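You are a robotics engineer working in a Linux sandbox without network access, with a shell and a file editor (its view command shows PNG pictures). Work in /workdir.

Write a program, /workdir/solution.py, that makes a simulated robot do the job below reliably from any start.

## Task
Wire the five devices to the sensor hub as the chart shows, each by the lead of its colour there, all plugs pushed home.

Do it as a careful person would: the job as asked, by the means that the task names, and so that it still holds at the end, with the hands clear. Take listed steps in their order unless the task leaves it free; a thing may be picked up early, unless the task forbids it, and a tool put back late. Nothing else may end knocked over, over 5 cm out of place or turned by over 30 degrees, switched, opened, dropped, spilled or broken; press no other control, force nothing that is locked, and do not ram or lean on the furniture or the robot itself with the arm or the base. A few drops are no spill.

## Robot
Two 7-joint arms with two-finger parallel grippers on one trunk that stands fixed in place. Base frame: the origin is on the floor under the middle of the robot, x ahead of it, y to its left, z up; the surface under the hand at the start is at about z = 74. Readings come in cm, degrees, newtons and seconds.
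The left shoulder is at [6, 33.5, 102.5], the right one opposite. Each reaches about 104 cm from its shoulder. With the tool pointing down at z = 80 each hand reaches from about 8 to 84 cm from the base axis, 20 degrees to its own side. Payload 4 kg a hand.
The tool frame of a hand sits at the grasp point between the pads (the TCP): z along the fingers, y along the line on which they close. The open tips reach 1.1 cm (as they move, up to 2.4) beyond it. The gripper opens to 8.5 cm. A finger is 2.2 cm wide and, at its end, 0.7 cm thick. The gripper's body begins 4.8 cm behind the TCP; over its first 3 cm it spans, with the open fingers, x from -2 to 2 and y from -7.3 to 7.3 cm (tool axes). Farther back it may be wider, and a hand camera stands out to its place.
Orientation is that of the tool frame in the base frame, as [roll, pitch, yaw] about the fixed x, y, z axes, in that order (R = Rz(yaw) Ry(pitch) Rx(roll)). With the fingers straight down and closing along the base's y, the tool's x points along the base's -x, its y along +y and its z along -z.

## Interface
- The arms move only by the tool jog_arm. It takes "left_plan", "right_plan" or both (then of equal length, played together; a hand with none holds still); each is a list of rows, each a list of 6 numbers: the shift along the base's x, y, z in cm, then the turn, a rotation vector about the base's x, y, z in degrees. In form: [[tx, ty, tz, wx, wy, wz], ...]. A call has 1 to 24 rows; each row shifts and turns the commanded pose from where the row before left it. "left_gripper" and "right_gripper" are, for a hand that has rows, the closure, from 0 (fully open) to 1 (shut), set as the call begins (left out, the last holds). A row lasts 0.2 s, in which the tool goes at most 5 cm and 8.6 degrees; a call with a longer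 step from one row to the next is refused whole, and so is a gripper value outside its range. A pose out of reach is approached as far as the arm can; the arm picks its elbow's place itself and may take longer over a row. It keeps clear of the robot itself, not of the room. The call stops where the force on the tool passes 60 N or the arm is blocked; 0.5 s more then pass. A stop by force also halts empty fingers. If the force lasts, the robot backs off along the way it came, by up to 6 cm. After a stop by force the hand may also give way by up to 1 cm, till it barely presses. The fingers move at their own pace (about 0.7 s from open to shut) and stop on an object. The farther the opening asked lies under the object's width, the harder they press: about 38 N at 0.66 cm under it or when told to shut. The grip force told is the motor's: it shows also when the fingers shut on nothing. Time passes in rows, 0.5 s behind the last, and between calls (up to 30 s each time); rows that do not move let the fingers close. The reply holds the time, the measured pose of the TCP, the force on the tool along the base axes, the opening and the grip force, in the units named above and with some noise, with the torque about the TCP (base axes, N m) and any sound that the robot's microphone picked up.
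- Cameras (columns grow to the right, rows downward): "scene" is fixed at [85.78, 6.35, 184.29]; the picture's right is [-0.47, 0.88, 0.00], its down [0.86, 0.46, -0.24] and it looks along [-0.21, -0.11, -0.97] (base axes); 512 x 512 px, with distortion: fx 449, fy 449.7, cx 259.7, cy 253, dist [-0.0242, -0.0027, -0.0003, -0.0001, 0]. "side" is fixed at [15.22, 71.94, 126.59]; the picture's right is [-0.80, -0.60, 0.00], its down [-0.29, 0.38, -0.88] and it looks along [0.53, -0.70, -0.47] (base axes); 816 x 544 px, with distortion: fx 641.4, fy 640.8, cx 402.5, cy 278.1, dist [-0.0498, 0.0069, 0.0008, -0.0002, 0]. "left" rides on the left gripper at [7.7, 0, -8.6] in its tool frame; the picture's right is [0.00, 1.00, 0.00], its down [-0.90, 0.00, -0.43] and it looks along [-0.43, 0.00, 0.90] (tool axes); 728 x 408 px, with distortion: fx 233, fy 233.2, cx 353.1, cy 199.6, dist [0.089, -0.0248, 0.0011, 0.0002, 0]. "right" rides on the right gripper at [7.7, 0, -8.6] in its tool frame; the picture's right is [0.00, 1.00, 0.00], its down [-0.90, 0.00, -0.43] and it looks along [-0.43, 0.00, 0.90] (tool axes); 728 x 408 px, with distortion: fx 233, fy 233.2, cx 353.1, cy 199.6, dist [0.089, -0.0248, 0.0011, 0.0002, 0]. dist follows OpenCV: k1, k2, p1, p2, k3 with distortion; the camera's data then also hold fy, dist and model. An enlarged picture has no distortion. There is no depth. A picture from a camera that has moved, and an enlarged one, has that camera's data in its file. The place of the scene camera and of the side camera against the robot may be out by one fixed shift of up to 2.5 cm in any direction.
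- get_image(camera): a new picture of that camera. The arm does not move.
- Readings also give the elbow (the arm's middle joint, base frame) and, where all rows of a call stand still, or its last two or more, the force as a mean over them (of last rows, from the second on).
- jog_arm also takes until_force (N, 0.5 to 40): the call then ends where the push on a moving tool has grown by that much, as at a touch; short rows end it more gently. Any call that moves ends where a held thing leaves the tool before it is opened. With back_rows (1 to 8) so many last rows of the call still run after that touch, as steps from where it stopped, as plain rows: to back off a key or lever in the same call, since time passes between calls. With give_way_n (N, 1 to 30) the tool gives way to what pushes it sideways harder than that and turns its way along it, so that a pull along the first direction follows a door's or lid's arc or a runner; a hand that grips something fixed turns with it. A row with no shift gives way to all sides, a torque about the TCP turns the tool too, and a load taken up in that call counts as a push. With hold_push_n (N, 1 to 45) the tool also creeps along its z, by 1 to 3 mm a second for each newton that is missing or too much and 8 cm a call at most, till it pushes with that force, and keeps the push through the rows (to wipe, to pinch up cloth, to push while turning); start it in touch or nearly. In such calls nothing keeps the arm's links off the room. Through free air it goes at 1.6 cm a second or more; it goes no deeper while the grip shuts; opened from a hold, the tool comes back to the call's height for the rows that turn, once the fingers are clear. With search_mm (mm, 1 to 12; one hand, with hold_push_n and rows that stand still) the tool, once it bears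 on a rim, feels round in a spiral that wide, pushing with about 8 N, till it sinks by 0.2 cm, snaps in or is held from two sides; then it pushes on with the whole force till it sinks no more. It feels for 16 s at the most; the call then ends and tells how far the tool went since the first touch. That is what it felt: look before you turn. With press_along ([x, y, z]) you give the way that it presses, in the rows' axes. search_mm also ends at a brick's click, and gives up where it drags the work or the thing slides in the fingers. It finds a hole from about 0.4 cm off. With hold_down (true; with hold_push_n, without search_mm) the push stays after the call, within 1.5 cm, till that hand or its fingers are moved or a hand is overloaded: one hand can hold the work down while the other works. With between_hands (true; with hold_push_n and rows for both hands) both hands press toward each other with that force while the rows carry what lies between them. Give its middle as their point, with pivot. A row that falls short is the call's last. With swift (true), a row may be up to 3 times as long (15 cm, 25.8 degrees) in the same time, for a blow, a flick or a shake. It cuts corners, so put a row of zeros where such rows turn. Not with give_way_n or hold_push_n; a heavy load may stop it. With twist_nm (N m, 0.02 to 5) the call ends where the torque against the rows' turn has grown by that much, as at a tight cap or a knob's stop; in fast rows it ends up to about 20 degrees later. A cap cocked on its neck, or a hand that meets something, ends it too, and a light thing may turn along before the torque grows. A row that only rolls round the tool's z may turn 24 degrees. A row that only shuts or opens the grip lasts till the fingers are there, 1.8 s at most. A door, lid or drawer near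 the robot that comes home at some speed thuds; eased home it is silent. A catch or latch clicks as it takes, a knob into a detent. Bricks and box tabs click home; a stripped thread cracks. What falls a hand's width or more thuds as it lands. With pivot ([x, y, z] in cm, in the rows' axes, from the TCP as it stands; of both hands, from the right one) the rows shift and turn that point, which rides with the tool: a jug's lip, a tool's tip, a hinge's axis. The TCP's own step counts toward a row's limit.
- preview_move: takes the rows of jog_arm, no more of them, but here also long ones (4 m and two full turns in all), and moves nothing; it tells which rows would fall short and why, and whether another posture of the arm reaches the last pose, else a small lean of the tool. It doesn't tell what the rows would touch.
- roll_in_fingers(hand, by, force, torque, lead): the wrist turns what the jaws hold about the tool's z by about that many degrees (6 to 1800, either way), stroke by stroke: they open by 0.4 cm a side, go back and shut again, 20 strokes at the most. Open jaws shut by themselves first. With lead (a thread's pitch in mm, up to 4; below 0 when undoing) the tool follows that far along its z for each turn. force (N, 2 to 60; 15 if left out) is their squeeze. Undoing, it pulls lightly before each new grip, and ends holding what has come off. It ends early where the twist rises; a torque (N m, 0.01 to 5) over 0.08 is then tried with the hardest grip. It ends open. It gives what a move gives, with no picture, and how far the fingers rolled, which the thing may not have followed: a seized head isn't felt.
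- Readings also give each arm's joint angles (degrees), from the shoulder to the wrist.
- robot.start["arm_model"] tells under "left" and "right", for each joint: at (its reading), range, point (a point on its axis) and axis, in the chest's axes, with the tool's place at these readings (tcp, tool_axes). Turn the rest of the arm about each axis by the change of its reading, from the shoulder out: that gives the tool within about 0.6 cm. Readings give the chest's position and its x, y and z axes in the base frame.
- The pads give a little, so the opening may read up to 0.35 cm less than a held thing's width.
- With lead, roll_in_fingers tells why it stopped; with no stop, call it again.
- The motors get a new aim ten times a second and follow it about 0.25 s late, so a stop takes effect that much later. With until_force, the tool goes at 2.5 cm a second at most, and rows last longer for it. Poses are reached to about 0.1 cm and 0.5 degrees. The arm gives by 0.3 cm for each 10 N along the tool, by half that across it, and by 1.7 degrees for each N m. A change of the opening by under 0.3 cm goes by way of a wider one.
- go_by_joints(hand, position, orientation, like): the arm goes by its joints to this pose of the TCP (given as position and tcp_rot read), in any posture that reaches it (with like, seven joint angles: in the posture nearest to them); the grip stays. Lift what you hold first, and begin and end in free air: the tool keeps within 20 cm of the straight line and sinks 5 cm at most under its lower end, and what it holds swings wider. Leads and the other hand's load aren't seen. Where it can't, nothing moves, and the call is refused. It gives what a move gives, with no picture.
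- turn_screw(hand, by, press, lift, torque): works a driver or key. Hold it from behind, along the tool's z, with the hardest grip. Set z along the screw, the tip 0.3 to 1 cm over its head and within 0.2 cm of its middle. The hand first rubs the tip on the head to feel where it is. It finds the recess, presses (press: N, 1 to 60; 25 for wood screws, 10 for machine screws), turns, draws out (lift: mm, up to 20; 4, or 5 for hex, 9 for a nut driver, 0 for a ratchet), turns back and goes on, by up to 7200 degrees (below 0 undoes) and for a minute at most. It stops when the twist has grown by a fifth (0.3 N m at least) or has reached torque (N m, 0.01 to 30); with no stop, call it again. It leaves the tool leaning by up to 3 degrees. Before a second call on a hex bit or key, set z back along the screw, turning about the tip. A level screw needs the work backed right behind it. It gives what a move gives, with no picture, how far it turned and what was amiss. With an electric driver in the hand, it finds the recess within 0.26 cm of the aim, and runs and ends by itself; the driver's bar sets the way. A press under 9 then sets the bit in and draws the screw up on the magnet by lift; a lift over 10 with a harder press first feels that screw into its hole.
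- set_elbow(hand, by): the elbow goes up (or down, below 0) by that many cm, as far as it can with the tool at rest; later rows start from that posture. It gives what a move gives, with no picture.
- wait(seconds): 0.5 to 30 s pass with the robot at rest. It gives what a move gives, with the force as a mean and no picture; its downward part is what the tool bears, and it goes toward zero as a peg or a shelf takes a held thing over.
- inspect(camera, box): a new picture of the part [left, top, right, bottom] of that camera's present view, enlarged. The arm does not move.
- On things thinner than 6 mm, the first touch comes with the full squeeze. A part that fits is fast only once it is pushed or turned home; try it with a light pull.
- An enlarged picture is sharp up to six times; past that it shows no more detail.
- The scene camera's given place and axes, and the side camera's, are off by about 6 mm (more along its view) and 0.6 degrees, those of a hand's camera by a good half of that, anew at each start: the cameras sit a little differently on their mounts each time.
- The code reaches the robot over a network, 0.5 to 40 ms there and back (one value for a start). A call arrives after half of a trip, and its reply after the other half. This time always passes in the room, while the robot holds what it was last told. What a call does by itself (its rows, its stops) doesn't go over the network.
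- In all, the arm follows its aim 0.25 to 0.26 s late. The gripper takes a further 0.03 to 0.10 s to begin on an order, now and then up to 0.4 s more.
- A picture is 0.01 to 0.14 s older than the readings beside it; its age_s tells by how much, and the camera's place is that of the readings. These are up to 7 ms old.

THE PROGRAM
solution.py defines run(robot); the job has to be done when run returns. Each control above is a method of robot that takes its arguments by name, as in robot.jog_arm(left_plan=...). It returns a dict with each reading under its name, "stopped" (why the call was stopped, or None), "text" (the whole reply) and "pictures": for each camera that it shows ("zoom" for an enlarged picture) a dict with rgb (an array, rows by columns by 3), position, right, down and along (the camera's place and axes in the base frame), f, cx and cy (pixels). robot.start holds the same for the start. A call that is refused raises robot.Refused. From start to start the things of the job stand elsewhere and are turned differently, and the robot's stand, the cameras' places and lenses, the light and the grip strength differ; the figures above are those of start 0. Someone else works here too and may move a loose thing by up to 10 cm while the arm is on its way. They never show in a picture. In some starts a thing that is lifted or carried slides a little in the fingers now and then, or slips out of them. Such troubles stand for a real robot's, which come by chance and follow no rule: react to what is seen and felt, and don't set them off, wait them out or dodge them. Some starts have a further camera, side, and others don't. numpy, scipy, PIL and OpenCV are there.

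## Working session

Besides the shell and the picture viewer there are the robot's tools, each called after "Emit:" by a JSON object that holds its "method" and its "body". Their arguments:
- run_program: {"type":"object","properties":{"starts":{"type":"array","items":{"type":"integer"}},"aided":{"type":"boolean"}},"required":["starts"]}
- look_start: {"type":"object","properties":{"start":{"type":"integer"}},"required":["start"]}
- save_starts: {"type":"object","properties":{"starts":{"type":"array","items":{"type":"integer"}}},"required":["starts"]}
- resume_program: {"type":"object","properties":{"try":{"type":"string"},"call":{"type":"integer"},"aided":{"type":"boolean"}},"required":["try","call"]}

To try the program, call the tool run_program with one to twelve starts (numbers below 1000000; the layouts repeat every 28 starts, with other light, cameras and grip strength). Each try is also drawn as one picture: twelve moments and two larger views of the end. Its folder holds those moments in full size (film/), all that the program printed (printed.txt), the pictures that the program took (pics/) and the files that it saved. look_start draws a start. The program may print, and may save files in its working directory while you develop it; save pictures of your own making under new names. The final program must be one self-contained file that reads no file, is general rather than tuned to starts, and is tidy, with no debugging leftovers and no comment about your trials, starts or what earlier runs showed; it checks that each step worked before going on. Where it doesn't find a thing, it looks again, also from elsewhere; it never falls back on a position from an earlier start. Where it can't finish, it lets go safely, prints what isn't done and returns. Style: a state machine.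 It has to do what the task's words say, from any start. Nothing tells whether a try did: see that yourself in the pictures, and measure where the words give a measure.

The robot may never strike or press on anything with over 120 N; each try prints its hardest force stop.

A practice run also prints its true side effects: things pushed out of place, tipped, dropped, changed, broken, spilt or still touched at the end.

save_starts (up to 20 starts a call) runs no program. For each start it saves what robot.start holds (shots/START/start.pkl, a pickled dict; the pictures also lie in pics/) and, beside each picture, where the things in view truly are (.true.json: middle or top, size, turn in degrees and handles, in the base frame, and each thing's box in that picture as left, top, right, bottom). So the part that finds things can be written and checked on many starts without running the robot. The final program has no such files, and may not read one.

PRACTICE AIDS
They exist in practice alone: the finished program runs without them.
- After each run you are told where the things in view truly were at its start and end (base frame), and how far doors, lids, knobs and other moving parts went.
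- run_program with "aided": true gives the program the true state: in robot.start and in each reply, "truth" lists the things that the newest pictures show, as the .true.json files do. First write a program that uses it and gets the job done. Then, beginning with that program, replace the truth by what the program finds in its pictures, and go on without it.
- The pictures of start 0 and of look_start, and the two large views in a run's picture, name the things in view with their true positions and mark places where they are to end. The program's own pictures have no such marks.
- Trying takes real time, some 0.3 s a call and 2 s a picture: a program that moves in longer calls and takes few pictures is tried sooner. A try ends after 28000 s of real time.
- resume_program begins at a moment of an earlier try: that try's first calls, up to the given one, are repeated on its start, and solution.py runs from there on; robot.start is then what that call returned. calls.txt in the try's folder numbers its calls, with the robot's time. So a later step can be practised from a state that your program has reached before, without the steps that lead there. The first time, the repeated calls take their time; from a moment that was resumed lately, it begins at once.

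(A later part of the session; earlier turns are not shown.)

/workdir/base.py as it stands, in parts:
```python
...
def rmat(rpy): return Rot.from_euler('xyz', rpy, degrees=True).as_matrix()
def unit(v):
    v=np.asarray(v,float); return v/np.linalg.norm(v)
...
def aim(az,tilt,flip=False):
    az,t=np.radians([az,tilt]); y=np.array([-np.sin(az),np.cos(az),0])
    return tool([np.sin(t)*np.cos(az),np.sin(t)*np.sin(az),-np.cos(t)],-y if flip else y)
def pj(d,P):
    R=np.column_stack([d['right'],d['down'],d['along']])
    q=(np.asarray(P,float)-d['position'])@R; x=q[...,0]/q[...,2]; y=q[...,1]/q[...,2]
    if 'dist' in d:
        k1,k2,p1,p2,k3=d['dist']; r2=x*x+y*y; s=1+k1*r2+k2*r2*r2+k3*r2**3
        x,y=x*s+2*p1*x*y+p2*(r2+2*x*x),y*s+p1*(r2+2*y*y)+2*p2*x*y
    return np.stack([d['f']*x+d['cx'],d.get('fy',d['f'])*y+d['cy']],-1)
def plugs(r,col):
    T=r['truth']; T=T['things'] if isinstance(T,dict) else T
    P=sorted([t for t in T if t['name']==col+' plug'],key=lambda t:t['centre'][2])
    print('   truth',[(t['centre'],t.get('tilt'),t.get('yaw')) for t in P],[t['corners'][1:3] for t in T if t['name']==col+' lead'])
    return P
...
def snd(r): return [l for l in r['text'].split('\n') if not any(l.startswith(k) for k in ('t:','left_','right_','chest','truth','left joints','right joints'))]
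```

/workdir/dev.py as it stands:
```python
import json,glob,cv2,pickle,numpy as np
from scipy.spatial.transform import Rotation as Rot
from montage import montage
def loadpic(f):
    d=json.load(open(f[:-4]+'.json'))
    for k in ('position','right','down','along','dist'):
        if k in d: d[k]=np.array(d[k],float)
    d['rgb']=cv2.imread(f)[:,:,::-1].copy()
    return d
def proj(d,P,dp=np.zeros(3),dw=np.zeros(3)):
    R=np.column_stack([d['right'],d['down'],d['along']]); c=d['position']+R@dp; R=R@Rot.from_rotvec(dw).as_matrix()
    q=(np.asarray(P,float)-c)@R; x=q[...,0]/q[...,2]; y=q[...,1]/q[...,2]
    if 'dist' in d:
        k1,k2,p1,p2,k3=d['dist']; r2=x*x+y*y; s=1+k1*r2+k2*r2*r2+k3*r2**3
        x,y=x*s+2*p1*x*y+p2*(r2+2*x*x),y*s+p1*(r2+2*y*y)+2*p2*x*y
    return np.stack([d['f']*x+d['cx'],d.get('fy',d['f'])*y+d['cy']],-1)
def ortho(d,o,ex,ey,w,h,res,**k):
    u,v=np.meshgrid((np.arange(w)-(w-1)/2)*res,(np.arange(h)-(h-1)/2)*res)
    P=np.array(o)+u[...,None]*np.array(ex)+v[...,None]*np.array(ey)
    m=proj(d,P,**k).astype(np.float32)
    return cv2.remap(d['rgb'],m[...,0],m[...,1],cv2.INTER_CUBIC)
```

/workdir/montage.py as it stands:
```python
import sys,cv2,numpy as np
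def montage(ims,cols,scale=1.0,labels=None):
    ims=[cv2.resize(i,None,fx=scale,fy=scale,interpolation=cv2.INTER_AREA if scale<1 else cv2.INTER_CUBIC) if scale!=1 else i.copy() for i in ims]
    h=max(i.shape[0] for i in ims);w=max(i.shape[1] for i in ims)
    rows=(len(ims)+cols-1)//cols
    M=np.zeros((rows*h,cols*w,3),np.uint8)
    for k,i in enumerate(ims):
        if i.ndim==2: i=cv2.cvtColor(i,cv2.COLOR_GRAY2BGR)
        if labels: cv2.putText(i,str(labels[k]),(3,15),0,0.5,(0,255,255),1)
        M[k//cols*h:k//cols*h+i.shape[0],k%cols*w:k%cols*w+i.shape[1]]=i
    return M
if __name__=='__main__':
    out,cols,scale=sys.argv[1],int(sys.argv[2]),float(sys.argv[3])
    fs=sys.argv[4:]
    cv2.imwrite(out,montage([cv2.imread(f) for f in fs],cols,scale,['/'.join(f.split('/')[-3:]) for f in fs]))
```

View /workdir/v/a.png

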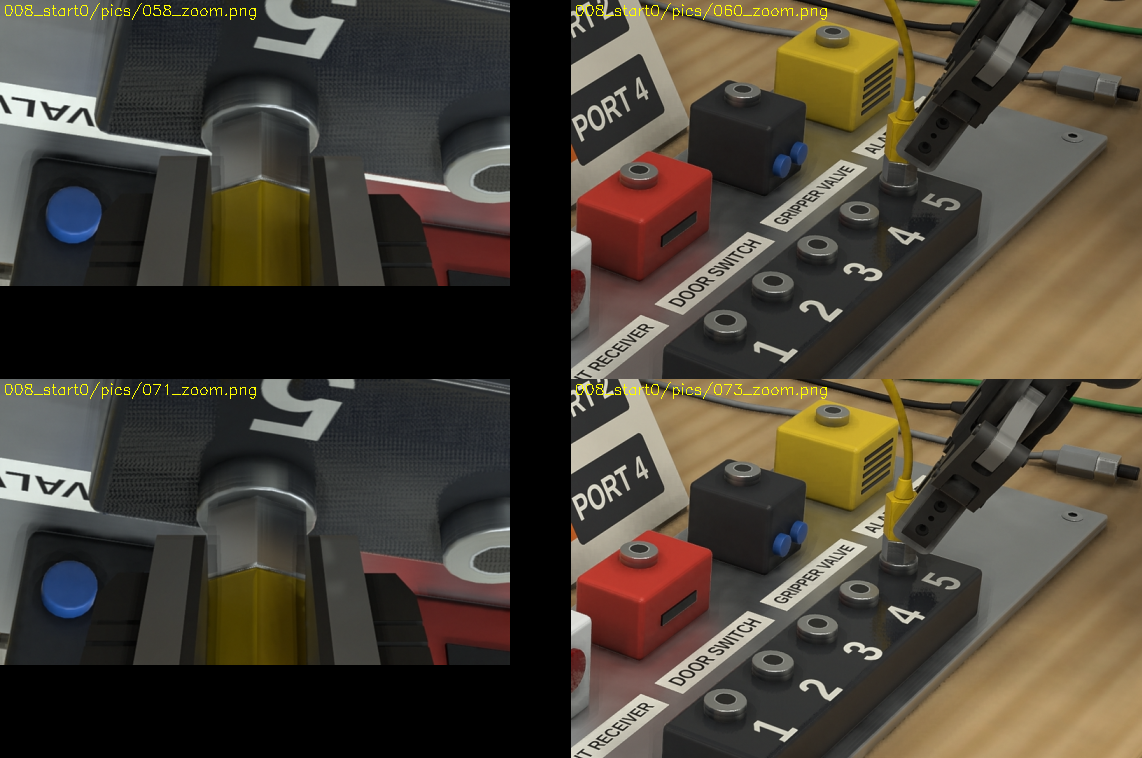

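```bash
cd /workdir
cat > exp1.py <<'E'
TIP=np.array([1.53,0,4.58]); TH=25; UP=np.array([0,0,1.])
SG={'left':1,'right':-1}; OTHER={'left':'right','right':'left'}
LOG=[]
class Rig2:
    def __init__(s,robot):
        s.r=robot; s.last=robot.start; s.mount={}
        for h in SG:
            d=robot.start['pictures'][h]; p,R=s.pose(h)
            s.mount[h]=(R.T@(d['position']-p),R.T@np.column_stack([d['right'],d['down'],d['along']]),d)
    def pose(s,h): return np.array(s.last[h+'_position']),rmat(s.last[h+'_tcp_rot'])
    def jog(s,**k):
        t=time.time(); s.last=L=s.r.jog_arm(**k)
        print('jog %.1f (%.0fs)'%(L['t'],time.time()-t),*[(h[0],L[h+'_position'],L[h+'_opening'],[round(x) for x in L[h+'_elbow']],round(L[h+'_joint angles'][6]),round(L[h+'_wrist_force'][2])) for h in SG if h+'_plan' in k],snd(L))
        return L
    def move(s,speed=4.5,smooth=False,grip={},still=0,**goals):
        D={}
        for h,(p,R) in goals.items():
            p0,R0=s.pose(h); D[h]=np.r_[np.array(p)-p0,Rot.from_matrix(R@R0.T).as_rotvec(degrees=True)]
        n=max(1,max(int(np.ceil(max(np.linalg.norm(d[:3])/speed,np.linalg.norm(d[3:])/8.4))) for d in D.values()))
        w=np.ones(n)
        if smooth: w=np.convolve(np.convolve(w,np.ones(5)),np.ones(5))
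        w=np.r_[w/w.sum(),np.zeros(still)]
        for i in range(0,len(w),24):
            k={h+'_plan':np.outer(w[i:i+24],d).tolist() for h,d in D.items()}
            k.update({h+'_gripper':1-g/8.5 for h,g in grip.items()})
            if s.jog(**k)['stopped']: break
        for h,(p,R) in goals.items():
            if np.linalg.norm(s.pose(h)[0]-p)>0.6: print('   SHORT',h,np.round(p,1))
    def grip(s,h,gap): s.jog(**{h+'_plan':[[0]*6],h+'_gripper':1-gap/8.5})
    def zoom(s,h,P,half,tag,col):
        t,M,d=s.mount[h]; p,R=s.pose(h); C=R@M
        d=dict(d,position=p+R@t,right=C[:,0],down=C[:,1],along=C[:,2])
        u,v=pj(d,P); u=np.clip(u,half,728-half); v=np.clip(v,half,408-half)
        r=s.r.inspect(camera=h,box=[int(u-half),int(v-half),int(u+half),int(v+half)])
        return s.log(r,tag,col,h,'zoom')
    def pic(s,c,tag,col): return s.log(s.r.get_image(camera=c),tag,col,c,c)
    def log(s,r,tag,col,c,key):
        LOG.append(dict(tag=tag,col=col,cam=c,pic=r['pictures'][key],truth=r.get('truth'),last={k:v for k,v in s.last.items() if k not in('pictures','truth','text')}))
        print('  ',tag,c,end=''); return plugs(r,col)
O=np.array([52.96,-2.51,78.3]); BY=0.0
def B(x,y,z):
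    c,s=np.cos(np.radians(BY)),np.sin(np.radians(BY)); return O+[c*x-s*y,s*x+c*y,z]
DEV=[B(10,20-10*j,h) for j,h in enumerate([2.2,2.2,.8,1.4,1.2])]; PORT={k:B(0,4.2*(3-k),0) for k in range(1,6)}
JOBS=[('grey',0,3),('orange',4,4),('green',3,2),('yellow',2,5),('black',1,1)]
def fw(az): return np.array([np.cos(np.radians(az)),np.sin(np.radians(az)),0])
def park(h): return (B(-6,SG[h]*19,24),aim(-SG[h]*30,25))
def pick(g,h,col):
    P=sorted(g.pic('scene','find',col),key=lambda t:t['centre'][0])
    T=LOG[-1]['truth']; T=T['things'] if isinstance(T,dict) else T
    c=np.array(P[0]['centre']); cs=np.array([t for t in T if t['name']==col+' lead'][0]['corners'])
    rear=cs[np.argmin(np.linalg.norm(cs-c,axis=1))]; b=unit(rear-c); az=np.degrees(np.arctan2(b[1],b[0]))
    al=np.degrees(np.arctan2(c[1]-33.5*SG[h],c[0]-6)); flip=SG[h]*(az-al)<-12
    G=c+0.7*b; G[2]=c[2]+1.85
    if flip: g.move(**{h:(np.r_[G[:2],100],aim(az+SG[h]*70,0))})
    R=aim(az,0,flip)
    g.move(**{h:(G+[0,0,9],R)},grip={h:6})
    g.zoom(h,c,60,'lying',col)
    g.move(**{h:(G+[0,0,2],R)},grip={h:3.2}); g.move(**{h:(G,R)},speed=1.5)
    g.grip(h,0)
    g.move(**{h:(G+[0,0,22]+3*b,R)})
    if flip: g.move(**{h:(G+[0,0,22]+3*b,aim(az+SG[h]*60,0))})
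    g.move(**{h:(np.r_[min(G[0]+3,52),G[1],107],aim(0,25))})
    g.move(**{h:(np.r_[min(G[0]+3,52),G[1],122],aim(0,25))},smooth=True,speed=2.5)
def catch(g,h,col,H):
    o=OTHER[h]; az=-SG[h]*35; R=aim(az,TH); f=fw(az)
    g.move(**{h:(H-2.8*UP-R@TIP-6*f,R)},grip={h:6.5})
    c=np.array(g.zoom(h,H,60,'hang',col)[0]['centre']); g.zoom(o,H,36,'hang',col)
    g.last=g.r.wait(seconds=0.5)
    c2=np.array(g.zoom(h,H,60,'hang',col)[0]['centre']); c=(c+c2)/2
    print('   offset from expected',(c-H).round(1))
    for i in range(3):
        p=c-2.8*UP-R@TIP
        g.move(**{h:(p,R)},speed=2,grip={h:6.0 if i==0 else 3.5})
        g.move(**{h:(p+0.9*R[:,1],R)},grip={h:2.3},still=7)
        c2=np.array(g.zoom(h,c,40,'cage',col)[0]['centre']); g.zoom(o,c,36,'cage',col)
        e=(c2-c); print('   cage err fwd %.2f up %.2f'%(e@f,e[2]))
        if abs(e@f)<0.3 and abs(e[2])<0.3: break
        c=c+f*(e@f)+UP*e[2]
    g.grip(h,0)
    g.zoom(h,c,36,'held',col)
def insert(g,h,col,S):
    R=aim(BY-SG[h]*15,TH)
    g.move(**{h:(S+3*UP-R@TIP,R)},speed=3,still=1)
    P=g.zoom(h,S+5.0*UP,38,'held',col); t=min(P,key=lambda t:np.linalg.norm(t['centre']-S))
    p,R1=g.pose(h); tip=R1.T@(np.array(t['centre'])-2.8*UP-p); print('   tip',tip.round(2))
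    for i in range(2): g.move(**{h:(S+0.3*UP-R@tip,R)},speed=1.5,still=1)
    g.zoom(h,S+1.5*UP,38,'over',col)
    r=g.jog(**{h+'_plan':[[0]*6]*4},hold_push_n=12,search_mm=5,press_along=[0,0,-1])
    p,R1=g.pose(h); print('   depth',(p+R1@tip-S).round(2))
    g.grip(h,2.6)
    g.move(**{h:(p-5*R1[:,2],R)},speed=2.5)
    g.zoom(h,S+2*UP,40,'seated',col)
    g.move(**{h:(p-5*R1[:,2]+8*UP,R)})
def lead(g,col,dev,port,a):
    b=OTHER[a]
    g.move(**{b:park(b)})
    pick(g,a,col)
    H=B(-1,0,15.5); az=-SG[a]*35
    g.move(**{a:(H-8.3*fw(az)+29.2*UP,aim(az,35))},smooth=True,speed=3.5)
    catch(g,b,col,H)
    bz=-SG[b]*35
    g.move(**{a:(B(-4,SG[a]*11,32),aim(az,45)),b:(B(-3,SG[b]*9,29),aim(bz,20))})
    Rb=aim(bz,12); top=H-6.5*fw(bz)+23*UP
    Ra=aim(az,58)
    g.move(**{b:(top,Rb),a:(H+1.5*UP-2.0*Ra[:,2]-1*fw(az),Ra)},speed=3)
    g.pic('side','swap',col)
    g.grip(a,4.5)
    catch(g,a,col,H)
    D,P=DEV[dev],PORT[port]; hd='left' if D[1]>P[1] else 'right'; hp=OTHER[hd]
    yd=20-10*dev
    g.move(**{a:(B(2,SG[a]*10,22),aim(az,25)),b:(B(2,SG[b]*10,27),aim(bz,25))})
    g.move(**{hd:(B(8,yd,18),aim(BY-SG[hd]*15,25)),hp:(B(7,yd+SG[hp]*18,17),aim(BY-SG[hp]*30,25))})
    insert(g,hd,col,D)
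    g.move(**{hd:(B(0,SG[hd]*max(24,SG[hd]*yd+8),24),aim(-SG[hd]*20,25))})
    g.pic('side','half',col)
    R=aim(BY-SG[hp]*15,TH)
    g.move(**{hp:(P+11*UP-R@TIP,R)})
    insert(g,hp,col,P)
    g.move(**{h:park(h) for h in SG})
    r=g.r.get_image(camera='side'); zoom(g.r,'side',r['pictures']['side'],B(5,0,3),110)
    r=g.r.get_image(camera='scene'); zoom(g.r,'scene',r['pictures']['scene'],B(5,0,3),120)
def run(robot):
    g=Rig2(robot)
    try:
        for col,dev,port in JOBS:
            print('=====',col); lead(g,col,dev,port,'left' if col in('yellow','orange') else 'right')
    finally: pickle.dump(LOG,open('log.pkl','wb'))
E
cat base.py exp1.py > solution.py; sed -i 's/^        for col,dev,port in JOBS:/        for col,dev,port in JOBS[:2]:/' solution.py
```

```text
(no output)
```

Emit:
{"method": "run_program", "body": {"starts": [0], "aided": true}}

```text
start 0: the program ran to its end; ended at 200 s after 154 calls; force stops 0; side effects: none; picture: runs/009_start0/film.png
truly, at the start (base frame, cm): grey lead middle [69.1, -31.7, 74.3]; grey plug middle [51.9, -34.2, 74.7], turned -159.0 degrees; grey plug middle [86.3, -29.2, 74.7], turned -156.0 degrees; black lead middle [76.6, -35.8, 74.3]; black plug middle [59.3, -37.5, 74.7], turned -161.0 degrees; black plug middle [93.9, -34.2, 74.7], turned -161.0 degrees; yellow lead middle [60.4, 30.2, 74.3]; yellow plug middle [43.1, 29.3, 74.7], turned -165.0 degrees; yellow plug middle [77.8, 31.1, 74.7], turned -155.0 degrees; green lead middle [64.9, -41.9, 74.3]; green plug middle [47.8, -45.4, 74.7], turned -155.0 degrees; green plug middle [81.9, -38.4, 74.7], turned -155.0 degrees; orange lead middle [71.2, 35.8, 74.3]; orange plug middle [53.9, 33.4, 74.7], turned -160.0 degrees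; orange plug middle [88.4, 38.2, 74.7], turned -150.0 degrees; wiring chart middle [77.6, 4.8, 87.3], turned -90.0 degrees
truly, at the end (base frame, cm): grey lead middle [62.0, -4.1, 76.9]; grey plug middle [53.9, -2.1, 79.0], turned -38.0 degrees; grey plug middle [55.0, -15.2, 75.6], turned -68.0 degrees; black lead middle [76.6, -35.8, 74.3]; black plug middle [59.3, -37.5, 74.7], turned -161.0 degrees; black plug middle [93.9, -34.2, 74.7], turned -161.0 degrees; yellow lead middle [60.4, 30.2, 74.3]; yellow plug middle [43.1, 29.3, 74.7], turned -165.0 degrees; yellow plug middle [77.8, 31.1, 74.7], turned -155.0 degrees; green lead middle [64.9, -41.9, 74.3]; green plug middle [47.8, -45.4, 74.7], turned -155.0 degrees; green plug middle [81.9, -38.4, 74.7], turned -155.0 degrees; orange lead middle [59.7, -14.0, 87.9]; orange plug middle [53.0, -6.7, 79.9], turned -103.0 degrees; orange plug middle [62.9, -22.7, 81.5], turned -64.0 degrees; wiring chart middle [77.6, 4.8, 87.3], turned -90.0 degrees
131, 0) []
jog 165.0 (2s) ('r', [60.85, -23.09, 84.07], 1.59, [32, -41, 135], 131, 0) []
   over right   truth [([62.9, -22.5, 82.5], 5, -61.0), ([61.4, -5.5, 93.2], 6, -121.0)] [[[61.7, -5.7, 95.8], [61.7, -5.7, 95.8]]]
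jog 171.2 (15s) ('r', [60.77, -23.39, 82.96], 1.52, [32, -40, 135], 128, -1) ['the right tool went since the first touch: [-0.16, -0.31, -0.73]', 'stopped in row 4 (right hand): it sank and bears again, or is held from two sides; the commanded pose is now the measured one']
   depth [-0.06 -0.23 -0.8 ]
jog 172.1 (3s) ('r', [60.77, -23.39, 82.96], 2.57, [32, -40, 135], 128, 0) []
jog 173.2 (2s) ('r', [58.66, -24.2, 87.59], 2.57, [29, -43, 137], 136, 0) []
   seated right   truth [([62.9, -22.7, 81.5], 5, -64.0), ([61.4, -5.5, 93.2], 6, -121.0)] [[[61.7, -5.7, 95.8], [61.7, -5.7, 95.8]]]
jog 174.2 (2s) ('r', [58.61, -24.22, 95.48], 2.57, [24, -45, 138], 148, 0) []
jog 175.6 (3s) ('r', [52.94, -30.24, 102.33], 2.57, [15, -51, 139], 164, 0) []
   half side   truth [([62.9, -22.7, 81.5], 5, -64.0), ([61.4, -5.6, 93.2], 6, -121.0)] [[[61.7, -5.7, 95.8], [61.7, -5.7, 95.8]]]
jog 176.6 (3s) ('l', [52.47, -6.38, 94.05], 1.53, [35, 26, 132], 103, -1) []
jog 178.0 (6s) ('l', [52.28, -6.66, 86.11], 1.53, [38, 24, 129], 95, -1) []
   held left   truth [([62.9, -22.7, 81.5], 4, -64.0), ([54.0, -7.1, 84.0], 6, -106.0)] [[[54.3, -7.2, 86.6], [54.3, -7.2, 86.6]]]
   tip [0.45 0.03 5.2 ]
jog 179.2 (3s) ('l', [51.29, -6.24, 83.39], 1.53, [38, 24, 128], 90, -2) []
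jog 180.1 (2s) ('l', [51.22, -6.29, 83.51], 1.53, [38, 24, 128], 90, -1) []
   over left   truth [([53.0, -6.8, 81.4], 6, -106.0), ([62.9, -22.7, 81.5], 4, -64.0)] [[[53.2, -6.9, 84.0], [53.2, -6.9, 84.0]]]
jog 194.8 (35s) ('l', [51.3, -6.19, 81.83], 1.53, [38, 23, 128], 84, 0) ['the left tool went since the first touch: [0.01, 0.12, -0.76]', 'heard: snap', 'stopped in row 4 (left hand): it sank and bears again, or is held from two sides; the commanded pose is now the measured one']
   depth [ 0.17  0.05 -1.34]
jog 195.7 (3s) ('l', [51.32, -6.16, 81.82], 2.6, [38, 23, 128], 84, 0) []
jog 196.9 (1s) ('l', [49.14, -5.54, 86.32], 2.56, [36, 24, 131], 90, 0) []
   seated left   truth [([53.0, -6.7, 79.9], 3, -103.0), ([62.9, -22.7, 81.5], 4, -64.0)] [[[53.1, -6.6, 82.5], [53.1, -6.6, 82.5]]]
jog 197.9 (1s) ('l', [49.09, -5.77, 94.39], 2.56, [34, 27, 134], 100, -1) []
jog 199.6 (2s) ('l', [46.94, 16.35, 102.33], 2.59, [22, 50, 137], 142, 0) ('r', [46.89, -21.55, 102.25], 2.57, [16, -51, 139], 156, 0) []
```

```bash
cd /workdir; d=$(ls -d runs/* | tail -1); ls $d; cut -c1-210 $d/printed.txt | sed 's/ \[\[\[.*//' | head -75
```

```text
calls.txt
film
film.png
log.pkl
pics
printed.txt
solution.py
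===== grey
jog 2.0 (2s) ('l', [46.94, 16.48, 102.2], 8.53, [12, 39, 144], 175, 0) []
   find scene   truth [([51.9, -34.2, 74.7], 90, -159.0), ([86.3, -29.2, 74.7], 90, -156.0)]
jog 3.6 (1s) ('r', [52.49, -33.89, 85.59], 6.06, [32, -54, 128], 144, 0) []
   lying right   truth [([51.9, -34.2, 74.7], 90, -159.0), ([86.3, -29.2, 74.7], 90, -156.0)]
jog 4.6 (1s) ('r', [52.69, -34.1, 78.56], 3.25, [34, -54, 125], 140, 1) []
jog 5.6 (1s) ('r', [52.6, -34.2, 76.57], 3.25, [35, -54, 124], 138, 0) []
jog 6.7 (1s) ('r', [52.59, -34.19, 76.57], 1.73, [35, -55, 124], 138, 0) []
jog 8.3 (3s) ('r', [55.64, -34.17, 98.57], 1.73, [30, -52, 132], 154, -2) []
jog 9.6 (3s) ('r', [51.91, -34.02, 106.98], 1.73, [12, -50, 140], 144, -1) []
jog 13.2 (6s) ('r', [52.06, -33.98, 121.95], 1.73, [12, -48, 141], 154, 0) []
jog 16.9 (6s) ('r', [45.27, -7.26, 123.07], 1.73, [14, -44, 143], 158, -1) []
jog 18.2 (3s) ('l', [46.74, 1.37, 95.94], 6.54, [23, 32, 140], 142, 0) []
   hang left   truth [([54.5, -2.2, 94.3], 3, 28.0), ([45.6, -7.0, 121.2], 55, 34.0)]
   hang right   truth [([55.0, -2.3, 94.3], 4, 27.0), ([45.6, -7.1, 121.1], 55, 34.0)]
   hang left   truth [([52.3, -1.9, 94.0], 2, 30.0), ([45.6, -7.1, 121.1], 55, 34.0)]
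   offset from expected [1.4 0.5 0.4]
jog 20.8 (2s) ('l', [52.83, -1.91, 96.08], 6.06, [29, 30, 138], 145, 0) []
jog 22.9 (3s) ('l', [53.53, -1.0, 96.12], 2.32, [29, 31, 138], 146, 0) []
   cage left   truth [([51.9, -4.1, 93.8], 4, 26.0), ([45.6, -7.0, 121.1], 55, 34.0)]
   cage right   truth [([51.9, -4.1, 93.8], 4, 26.0), ([45.6, -7.0, 121.1], 55, 34.0)]
   cage err fwd -0.05 up -0.35
jog 23.8 (2s) ('l', [52.96, -1.65, 95.87], 3.51, [29, 31, 138], 146, 0) []
jog 25.9 (4s) ('l', [53.33, -1.03, 95.77], 2.3, [29, 31, 138], 145, 0) []
   cage left   truth [([51.6, -4.1, 93.8], 4, 26.0), ([45.6, -7.0, 121.1], 55, 34.0)]
   cage right   truth [([51.6, -4.1, 93.8], 4, 26.0), ([45.6, -7.0, 121.1], 55, 34.0)]
   cage err fwd -0.25 up 0.00
jog 27.2 (3s) ('l', [53.33, -1.03, 95.77], 0.0, [29, 31, 138], 145, -1) []
   held left   truth [([52.4, -3.0, 93.9], 2, 28.0), ([45.6, -7.0, 121.1], 55, 34.0)]
jog 28.6 (3s) ('l', [49.85, 6.59, 107.17], 0.0, [22, 37, 142], 163, -1) ('r', [48.82, -13.4, 110.31], 1.73, [12, -50, 140], 151, 1) []
jog 31.8 (9s) ('l', [46.64, 1.2, 116.82], 0.0, [25, 31, 141], 159, 0) ('r', [49.87, -4.15, 96.26], 1.73, [18, -24, 142], 172, 0) []
   swap side   truth [([57.5, -11.0, 76.0], 72, -5.0), ([50.8, -3.5, 94.6], 33, 34.0)]
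jog 33.0 (3s) ('r', [49.87, -4.15, 96.35], 4.56, [18, -24, 142], 172, 0) ['heard: thud']
jog 35.0 (3s) ('r', [46.47, -6.16, 95.7], 6.56, [19, -32, 143], 162, 1) []
   hang right   truth [([40.0, 5.1, 74.7], 90, -56.0), ([58.8, -14.4, 75.5], 90, -2.0)]
   hang left   truth [([40.0, 5.1, 74.7], 90, -56.0), ([58.8, -14.4, 75.5], 90, -2.0)]
   hang right   truth [([40.0, 5.1, 74.7], 90, -56.0), ([58.8, -14.4, 75.5], 90, -2.0)]
   offset from expected [-12.    7.6 -19.1]
jog 39.4 (4s) ('r', [39.63, 4.73, 76.92], 6.04, [18, -8, 134], 118, 0) []
jog 41.5 (2s) ('r', [38.99, 5.48, 76.71], 2.24, [17, -7, 134], 118, -1) []
   cage right   truth [([39.8, 5.9, 74.7], 90, -62.0), ([58.8, -14.4, 75.5], 90, -1.0)]
   cage left   truth [([39.8, 5.9, 74.7], 90, -62.0), ([58.8, -14.4, 75.5], 90, -1.0)]
   cage err fwd 0.30 up 0.00
jog 42.7 (2s) ('r', [39.0, 5.49, 76.73], 1.76, [18, -7, 134], 118, 1) []
   held right   truth [([39.8, 6.0, 74.8], 90, -57.0), ([58.8, -14.2, 75.6], 90, 1.0)]
jog 45.1 (4s) ('l', [55.05, 7.4, 105.33], 0.0, [24, 38, 140], 165, 0) ('r', [54.98, -12.51, 100.13], 1.76, [24, -41, 139], 167, 0) []
jog 46.5 (2s) ('l', [61.02, 17.46, 96.46], 0.0, [26, 38, 139], 150, 0) ('r', [60.0, -0.49, 95.38], 1.76, [32, -31, 135], 147, 0) []
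jog 47.8 (2s) ('l', [62.27, 17.63, 88.06], 0.0, [31, 36, 136], 141, 0) []
   held left   truth [([56.7, -15.5, 75.6], 89, 59.0), ([60.8, 0.0, 93.4], 90, -62.0)]
   tip [ -3.87 -17.42  -0.96]
jog 51.4 (4s) ('l', [64.62, 35.27, 78.31], 0.0, [34, 48, 130], 155, 0) []
jog 52.3 (1s) ('l', [64.46, 35.13, 78.32], 0.0, [34, 48, 131], 154, 0) []
   over left   truth [([56.7, -15.5, 75.6], 89, 59.0), ([60.8, 0.0, 93.4], 90, -61.0)]
jog 70.3 (29s) ('l', [64.41, 35.33, 76.65], 0.0, [35, 48, 130], 153, 8) ['the left tool went since the first touch: [-0.06, 0.23, -0.28]']
   depth [-0.06  0.24 -1.16]
jog 71.9 (4s) ('l', [64.41, 35.37, 76.66], 2.51, [34, 47, 130], 153, 2) []
jog 72.8 (2s) ('l', [62.2, 35.96, 80.53], 2.63, [31, 49, 132], 156, -1) []
   SHORT left [62.3 35.9 81.2]
   seated left   truth [([56.7, -15.5, 75.6], 89, 60.0), ([60.8, 0.0, 93.4], 90, -61.0)]
jog 73.8 (2s) ('l', [62.39, 35.84, 89.19], 2.63, [27, 51, 134], 162, -1) []
jog 75.4 (4s) ('l', [52.94, 25.59, 102.21], 2.63, [17, 48, 140], 159, 0) []
   half side   truth [([56.7, -15.5, 75.6], 89, 61.0), ([60.8, 0.0, 93.4], 90, -61.0)]
jog 76.5 (2s) ('r', [52.13, -2.76, 94.42], 1.73, [23, -26, 141], 129, 0) []
jog 77.8 (3s) ('r', [52.61, -2.54, 85.72], 1.73, [27, -22, 138], 119, 0) []
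   held right   truth [([55.1, -15.2, 75.7], 94, -133.0), ([53.5, -2.3, 83.8], 90, -75.0)]
   tip [ 1.14 -0.01  4.67]
jog 79.0 (3s) ('r', [52.02, -2.74, 83.5], 1.73, [27, -20, 137], 113, 0) []
jog 80.0 (1s) ('r', [52.2, -2.79, 83.29], 1.73, [27, -20, 137], 114, 0) []
   over right   truth [([55.1, -15.2, 75.7], 94, -133.0), ([53.1, -2.6, 81.3], 90, -76.0)]
jog 98.5 (38s) ('r', [52.68, -3.09, 80.91], 1.73, [27, -18, 135], 108, 8) ['the right tool went since the first touch: [0.48, -0.36, -0.01]']
   depth [ 0.67 -0.29 -2.1 ]
jog 99.9 (3s) ('r', [52.65, -3.12, 80.91], 2.59, [27, -18, 135], 108, 1) []
jog 101.0 (2s) ('r', [50.45, -4.12, 84.81], 2.59, [25, -21, 138], 112, 0) []
   SHORT right [50.6 -3.7 85.4]
   seated right   truth [([55.0, -15.2, 75.6], 90, -70.0), ([53.8, -2.5, 79.0], 91, -39.0)]
```

```bash
cd /workdir; d=runs/009_start0; sed -n '/===== orange/,$p' $d/printed.txt | cut -c1-170 | sed 's/ \[\[\[.*//' | head -62;  python3 montage.py v/a.png 3 0.8 $(ls $d/pics/*side.png | tail -3) $(ls $d/pics/*zoom.png | tail -2) $d/pics/$(ls $d/pics | grep side.png | sed -n 4p)
```

```text
===== orange
jog 105.3 (1s) ('r', [46.97, -21.56, 102.32], 2.59, [12, -45, 143], 174, 0) []
   find scene   truth [([53.5, 33.2, 74.7], 90, -160.0), ([87.8, 38.1, 74.7], 90, -159.0)]
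jog 107.8 (2s) ('l', [54.02, 33.28, 85.76], 5.99, [31, 49, 132], 146, 0) []
   lying left   truth [([53.5, 33.2, 74.7], 90, -160.0), ([87.8, 38.1, 74.7], 90, -159.0)]
jog 109.6 (2s) ('l', [54.32, 33.28, 78.52], 3.19, [35, 49, 128], 142, -1) []
jog 110.5 (1s) ('l', [54.25, 33.07, 76.43], 3.19, [36, 49, 128], 140, 0) []
jog 111.5 (2s) ('l', [54.24, 33.06, 76.44], 1.72, [36, 49, 128], 140, 0) []
jog 113.8 (6s) ('l', [57.12, 33.17, 98.79], 1.72, [29, 47, 135], 154, 0) []
jog 115.1 (4s) ('l', [52.12, 33.09, 106.87], 1.72, [10, 42, 143], 159, 0) []
jog 118.7 (8s) ('l', [51.97, 33.3, 121.82], 1.72, [9, 42, 144], 165, 0) []
jog 122.8 (10s) ('l', [45.1, 2.34, 122.98], 1.72, [14, 39, 144], 157, 0) []
jog 124.2 (2s) ('r', [46.62, -6.06, 95.93], 6.47, [22, -36, 141], 144, -1) []
   hang right   truth [([50.9, -1.0, 93.8], 6, -42.0), ([45.4, 2.1, 121.2], 57, -28.0)]
   hang left   truth [([50.2, -1.1, 93.8], 6, -43.0), ([45.4, 2.1, 121.2], 57, -28.0)]
   hang right   truth [([53.7, -1.3, 94.1], 4, -39.0), ([45.4, 2.1, 121.2], 57, -28.0)]
   offset from expected [0.3 1.4 0.1]
jog 126.7 (2s) ('r', [51.77, -1.43, 95.74], 5.99, [28, -34, 138], 143, 1) []
jog 128.8 (3s) ('r', [51.27, -0.8, 96.02], 2.33, [28, -33, 138], 142, 0) []
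   cage right   truth [([52.6, -0.1, 93.9], 3, -38.0), ([45.4, 2.1, 121.2], 57, -28.0)]
   cage left   truth [([52.6, -0.1, 93.9], 3, -38.0), ([45.4, 2.1, 121.2], 57, -28.0)]
   cage err fwd 0.85 up -0.05
jog 129.7 (2s) ('r', [52.56, -0.97, 95.9], 3.54, [29, -34, 138], 144, 0) []
jog 131.8 (4s) ('r', [52.13, -0.2, 95.92], 2.33, [29, -33, 138], 142, 0) []
   cage right   truth [([53.7, 0.6, 94.1], 3, -36.0), ([45.4, 2.1, 121.2], 57, -28.0)]
   cage left   truth [([53.7, 0.6, 94.1], 3, -36.0), ([45.4, 2.1, 121.2], 57, -28.0)]
   cage err fwd 1.30 up 0.20
jog 133.2 (2s) ('r', [53.51, -0.14, 96.09], 3.52, [30, -33, 138], 144, 0) []
jog 135.3 (4s) ('r', [53.12, 0.42, 96.09], 2.32, [29, -33, 137], 143, 0) []
   cage right   truth [([54.9, 1.3, 94.6], 5, -35.0), ([45.4, 2.1, 121.2], 57, -28.0)]
   cage left   truth [([54.9, 1.3, 94.6], 5, -35.0), ([45.4, 2.1, 121.2], 57, -28.0)]
   cage err fwd 1.38 up 0.50
jog 136.5 (2s) ('r', [53.12, 0.42, 96.1], 1.59, [29, -33, 137], 143, -1) []
   held right   truth [([54.8, 1.7, 94.6], 5, -40.0), ([45.4, 2.1, 121.2], 57, -28.0)]
jog 138.0 (3s) ('l', [49.14, 8.65, 110.37], 1.72, [12, 44, 143], 151, 0) ('r', [50.01, -11.23, 107.25], 1.59, [21, -41, 141], 165, 0) []
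jog 141.5 (7s) ('l', [49.55, -1.24, 96.37], 1.72, [38, 39, 128], 67, 0) ('r', [46.6, -6.53, 116.9], 1.59, [24, -36, 141], 161, 0) []
   swap side   truth [([50.4, -1.8, 94.9], 33, -30.0), ([48.0, -5.5, 114.9], 11, -42.0)]
jog 142.7 (2s) ('l', [49.63, -1.22, 96.36], 4.58, [38, 39, 129], 67, 0) []
jog 144.4 (4s) ('l', [46.57, 1.32, 95.84], 6.54, [37, 40, 130], 116, -1) []
   hang left   truth [([48.3, 1.0, 92.2], 16, -126.0), ([48.0, -5.5, 114.9], 11, -42.0)]
   hang right   truth [([47.9, 0.9, 92.2], 17, -125.0), ([48.0, -5.5, 114.9], 11, -42.0)]
   hang left   truth [([48.7, -0.1, 92.0], 17, -128.0), ([48.0, -5.5, 114.9], 11, -42.0)]
   offset from expected [-3.5  3.  -1.7]
jog 146.5 (2s) ('l', [47.98, 0.72, 94.13], 6.01, [39, 39, 128], 116, -1) []
jog 148.6 (4s) ('l', [48.64, 1.47, 94.14], 2.36, [39, 40, 128], 117, 0) []
   cage left   truth [([49.8, -0.1, 91.8], 15, -132.0), ([48.0, -5.5, 114.9], 11, -42.0)]
   cage right   truth [([49.8, -0.1, 91.8], 14, -132.0), ([48.0, -5.5, 114.9], 11, -42.0)]
   cage err fwd 1.38 up -0.30
jog 150.0 (2s) ('l', [49.12, 0.1, 93.8], 3.55, [39, 39, 128], 117, 0) []
jog 152.1 (4s) ('l', [49.68, 0.76, 93.8], 2.37, [39, 39, 128], 118, -1) []
   cage left   truth [([50.7, -0.5, 91.7], 15, -134.0), ([48.0, -5.5, 114.9], 11, -43.0)]
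   cage right   truth [([50.7, -0.5, 91.7], 15, -134.0), ([48.0, -5.5, 114.9], 11, -43.0)]
   cage err fwd 0.97 up -0.10
jog 153.5 (3s) ('l', [49.97, -0.62, 93.79], 3.56, [40, 38, 127], 118, 1) []
jog 155.6 (4s) ('l', [50.57, 0.15, 93.56], 2.37, [40, 38, 127], 119, 0) []
   cage left   truth [([51.8, -1.2, 91.6], 15, -139.0), ([48.0, -5.5, 114.9], 11, -43.0)]
   cage right   truth [([51.8, -1.2, 91.6], 15, -139.0), ([48.0, -5.5, 114.9], 11, -43.0)]
   cage err fwd 1.30 up -0.10
jog 156.8 (3s) ('l', [50.57, 0.15, 93.57], 1.53, [40, 38, 127], 119, 0) []
   held left   truth [([52.1, -0.9, 91.5], 6, -126.0), ([48.0, -5.5, 114.9], 11, -43.0)]
jog 158.2 (3s) ('l', [55.1, 7.57, 100.28], 1.53, [37, 46, 128], 137, -1) ('r', [55.04, -12.56, 105.3], 1.59, [24, -43, 139], 165, 0) []
jog 160.3 (5s) ('l', [59.84, -4.65, 95.28], 1.53, [42, 33, 124], 129, 0) ('r', [61.1, -22.28, 96.38], 1.59, [26, -43, 138], 148, -1) []
```

View /workdir/v/a.png

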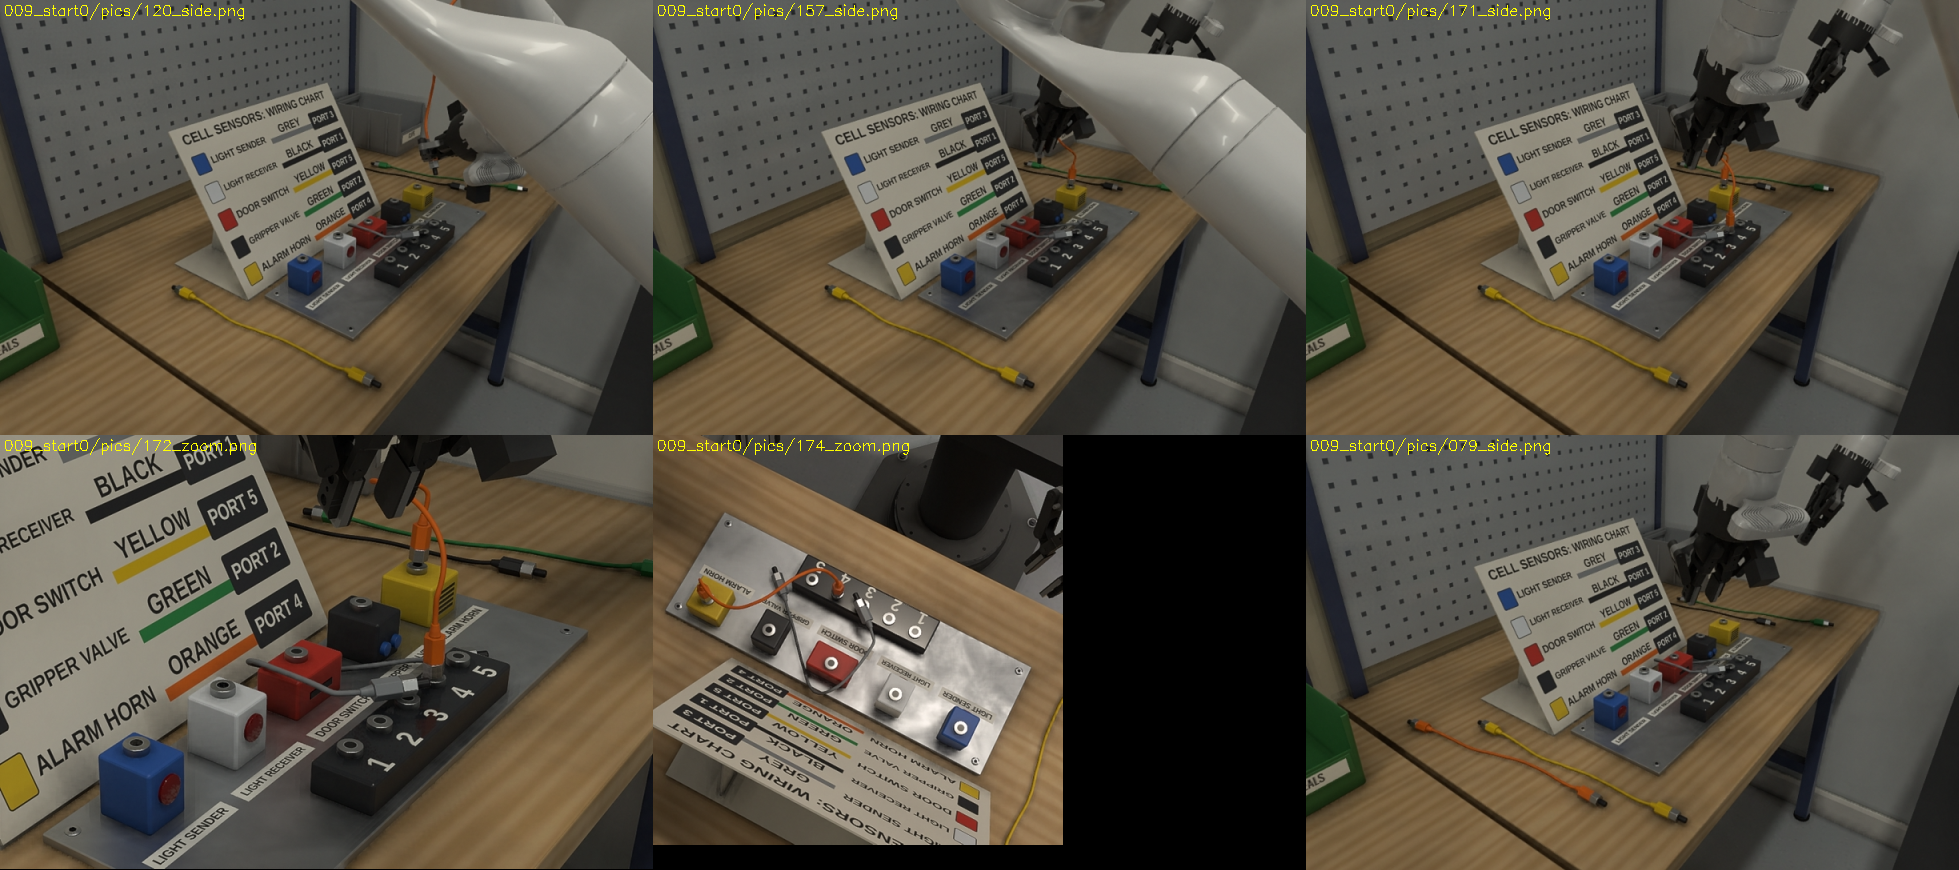

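```bash
cd /workdir
python3 - <<'E'
s=open('/workdir/exp1.py').read()
i=s.index('JOBS=')
s=s[:i].replace("TIP=np.array([1.53,0,4.58]); TH=25","TH=35")+'''
JOBS=[('yellow',2,5),('green',3,2),('black',1,1),('grey',0,3),('orange',4,4)]
NOSE=np.array([np.sin(np.radians(TH)),0,np.cos(np.radians(TH))]); SIDE=np.array([NOSE[2],0,-NOSE[0]])
TIP=4.9*NOSE-0.75*SIDE; TIP2=5.3*NOSE-0.75*SIDE
def fw(az): return np.array([np.cos(np.radians(az)),np.sin(np.radians(az)),0])
def park(h): return (B(-9,SG[h]*19,24),aim(-SG[h]*15,25))
def hold(n,f):
    f=unit(f-n*(f@n)); t=np.radians(TH); z=np.cos(t)*n+np.sin(t)*f; x=np.sin(t)*n-np.cos(t)*f
    return np.column_stack([x,np.cross(z,x),z])
def truth_axis(c,col):
    T=LOG[-1]['truth']; T=T['things'] if isinstance(T,dict) else T
    cs=np.array([t for t in T if t['name']==col+' lead'][0]['corners'])
    return unit(c-cs[np.argmin(np.linalg.norm(cs-c,axis=1))])
def pick(g,h,col):
    P=sorted(g.pic('scene','find',col),key=lambda t:t['centre'][0])
    c=np.array(P[0]['centre']); b=-truth_axis(c,col); az=np.degrees(np.arctan2(b[1],b[0]))
    al=np.degrees(np.arctan2(c[1]-33.5*SG[h],c[0]-6)); flip=SG[h]*(az-al)<-12
    G=c-1.65*b; G[2]=c[2]+1.8
    if flip: g.move(**{h:(np.r_[G[:2],100],aim(az+SG[h]*70,0))})
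    R=aim(az,0,flip)
    g.move(**{h:(G+[0,0,9],R)},grip={h:6})
    g.zoom(h,c,60,'lying',col)
    g.move(**{h:(G+[0,0,2],R)},grip={h:3.2}); g.move(**{h:(G,R)},speed=1.5)
    g.grip(h,0)
    p,R=g.pose(h); tip=R.T@(c-2.8*b-p)
    g.move(**{h:(G+[0,0,22]+8*b,R)})
    g.zoom(h,g.pose(h)[0]-1.8*UP,40,'collar',col)
    g.move(**{h:(np.r_[G[0]+6,G[1],121],aim(0,40)@np.diag([-1,-1,1] if flip else [1,1,1]))},smooth=True,speed=2.5)
    return tip,flip
def take(g,h,col,tip,n,R,TIP,swing):
    o=OTHER[h]; back=-6*unit(R[:,2]-n*(R[:,2]@n)) if swing else -6*R[:,2]
    g.move(**{h:(tip-R@TIP+back,R)},grip={h:6.5 if swing else 4.5},speed=3.5)
    near=lambda P:np.array(min(P,key=lambda t:np.linalg.norm(t['centre']-tip))['centre'])
    c=near(g.zoom(h,tip-2.8*n,60,'hang' if swing else 'offer',col))
    if swing:
        g.zoom(o,tip-2.8*n,36,'hang',col); g.last=g.r.wait(seconds=0.5)
        c=(c+near(g.zoom(h,tip-2.8*n,60,'hang',col)))/2
    print('   offset from expected',(c+2.8*n-tip).round(2))
    tip=c+2.8*n
    if not swing: g.move(**{h:(tip-R@TIP+back/3,R)},speed=2,grip={h:3})
    g.move(**{h:(tip-R@TIP,R)},speed=1.5,still=1,grip={h:5 if swing else 3})
    c=near(g.zoom(h,c,40,'cage',col)); g.zoom(o,c,36,'cage',col)
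    p,R1=g.pose(h); print('   err',(R1.T@(c+2.8*n-p)-TIP).round(2))
    g.grip(h,0)
    c=near(g.zoom(h,c+n,36,'held',col))
    p,R1=g.pose(h); print('   err',(R1.T@(c+2.8*n-p)-TIP).round(2))
    if not 1.4<g.last[h+'_opening']<1.8: raise RuntimeError('miss')
def insert(g,h,col,S,az):
    R=aim(az,TH)
    g.move(**{h:(S+3*UP-R@TIP,R)},speed=3,still=1)
    P=g.zoom(h,S+5.0*UP,38,'held',col); t=min(P,key=lambda t:np.linalg.norm(t['centre']-S-5.8*UP))
    c=np.array(t['centre']); p,R1=g.pose(h); n=truth_axis(c,col)
    if n[2]>-0.9: n=-UP
    n=R1.T@n; n[1]=0; n=unit(n); th=np.degrees(np.arctan2(n[0],n[2]))
    tip=R1.T@(c-p)+2.8*n; tip[1]=0; print('   tip',tip.round(2),'theta %.1f'%th); R=aim(az,th)
    for i in range(2): g.move(**{h:(S+0.3*UP-R@tip,R)},speed=1.5,still=1)
    g.zoom(h,S+1.5*UP,38,'over',col)
    r=g.jog(**{h+'_plan':[[0]*6]*4},hold_push_n=12,search_mm=5,press_along=[0,0,-1])
    p,R1=g.pose(h); print('   depth',(p+R1@tip-S).round(2))
    if 'snap' not in r['text']:
        r=g.jog(**{h+'_plan':[[0]*6]*8},hold_push_n=20,press_along=[0,0,-1])
        p,R1=g.pose(h); print('   depth',(p+R1@tip-S).round(2))
    g.grip(h,2.5)
    g.move(**{h:(p-6*R1[:,2],R)},speed=2.5)
    g.zoom(h,S+2*UP,40,'seated',col)
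    g.move(**{h:(p-14*R1[:,2]+6*UP,R)})
def lead(g,col,dev,port,a):
    b=OTHER[a]
    g.move(**{b:(B(-12,SG[b]*19,44),aim(-SG[b]*20,25))})
    tipA,flip=pick(g,a,col)
    n=-np.cos(np.radians(25))*UP-np.sin(np.radians(25))*fw(0)
    za=fw(-SG[a]*50); za=unit(za-UP*(za@n)/n[2]); xa=-n if flip else n
    Ra=np.column_stack([xa,np.cross(za,xa),za]); T=B(-11,0,39)
    g.move(**{a:(T-Ra@tipA,Ra)},smooth=True,speed=3.5)
    fb=np.cross(n,za); fb*=np.sign(fb[0]); Rb=hold(n,fb)
    take(g,b,col,T,n,Rb,TIP2,False)
    g.pic('side','both',col)
    g.grip(a,3.5)
    p,R=g.pose(a); g.move(**{a:(p-10*R[:,2],R)})
    az=-SG[a]*40; H=B(-4,0,13)
    if flip: g.move(**{a:(p-12*R[:,2]-10*UP,aim(-SG[a]*30,50)@Rot.from_euler('z',-SG[a]*90,degrees=True).as_matrix())})
    g.move(**{a:(H-12*fw(az)+12*UP,aim(az,TH))})
    take(g,a,col,H,-UP,aim(az,TH),TIP,True)
    D,P=DEV[dev],PORT[port]; hd='left' if D[1]>P[1] else 'right'; hp=OTHER[hd]
    yd=20-10*dev; azd=BY-SG[hd]*(20 if abs(yd)>15 else 35)
    g.move(**{a:(B(-4,SG[a]*10,22),aim(-SG[a]*30,TH)),b:(B(-5,SG[b]*10,27),aim(-SG[b]*30,TH))})
    g.move(**{hd:(B(8,yd+SG[hd]*1,20),aim(azd,TH)),hp:(B(-3,yd+SG[hp]*15,19),aim(BY-SG[hp]*25,TH))})
    insert(g,hd,col,D,azd)
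    g.move(**{hd:(B(-6,SG[hd]*max(26,SG[hd]*yd+10),26),aim(-SG[hd]*10,25))})
    R=aim(BY-SG[hp]*10,TH)
    g.move(**{hp:(P+11*UP-3*fw(BY)-R@TIP,R)})
    g.pic('side','half',col)
    insert(g,hp,col,P,BY-SG[hp]*10)
    g.move(**{h:park(h) for h in SG})
    r=g.r.get_image(camera='side'); zoom(g.r,'side',r['pictures']['side'],B(5,0,6),110)
    r=g.r.get_image(camera='scene'); zoom(g.r,'scene',r['pictures']['scene'],B(5,0,3),120)
def run(robot):
    g=Rig2(robot)
    try:
        for col,dev,port in JOBS:
            print('=====',col); lead(g,col,dev,port,'left' if col in('yellow','orange') else 'right')
    except RuntimeError as e: print(e)
    finally: pickle.dump(LOG,open('log.pkl','wb'))
'''
s=s.replace("            if s.jog(**k)['stopped']: break","            if s.jog(**k)['stopped']: raise RuntimeError('stop')")
open('/workdir/exp2.py','w').write(s)
E
cat base.py exp2.py > solution.py
```

```text
(no output)
```

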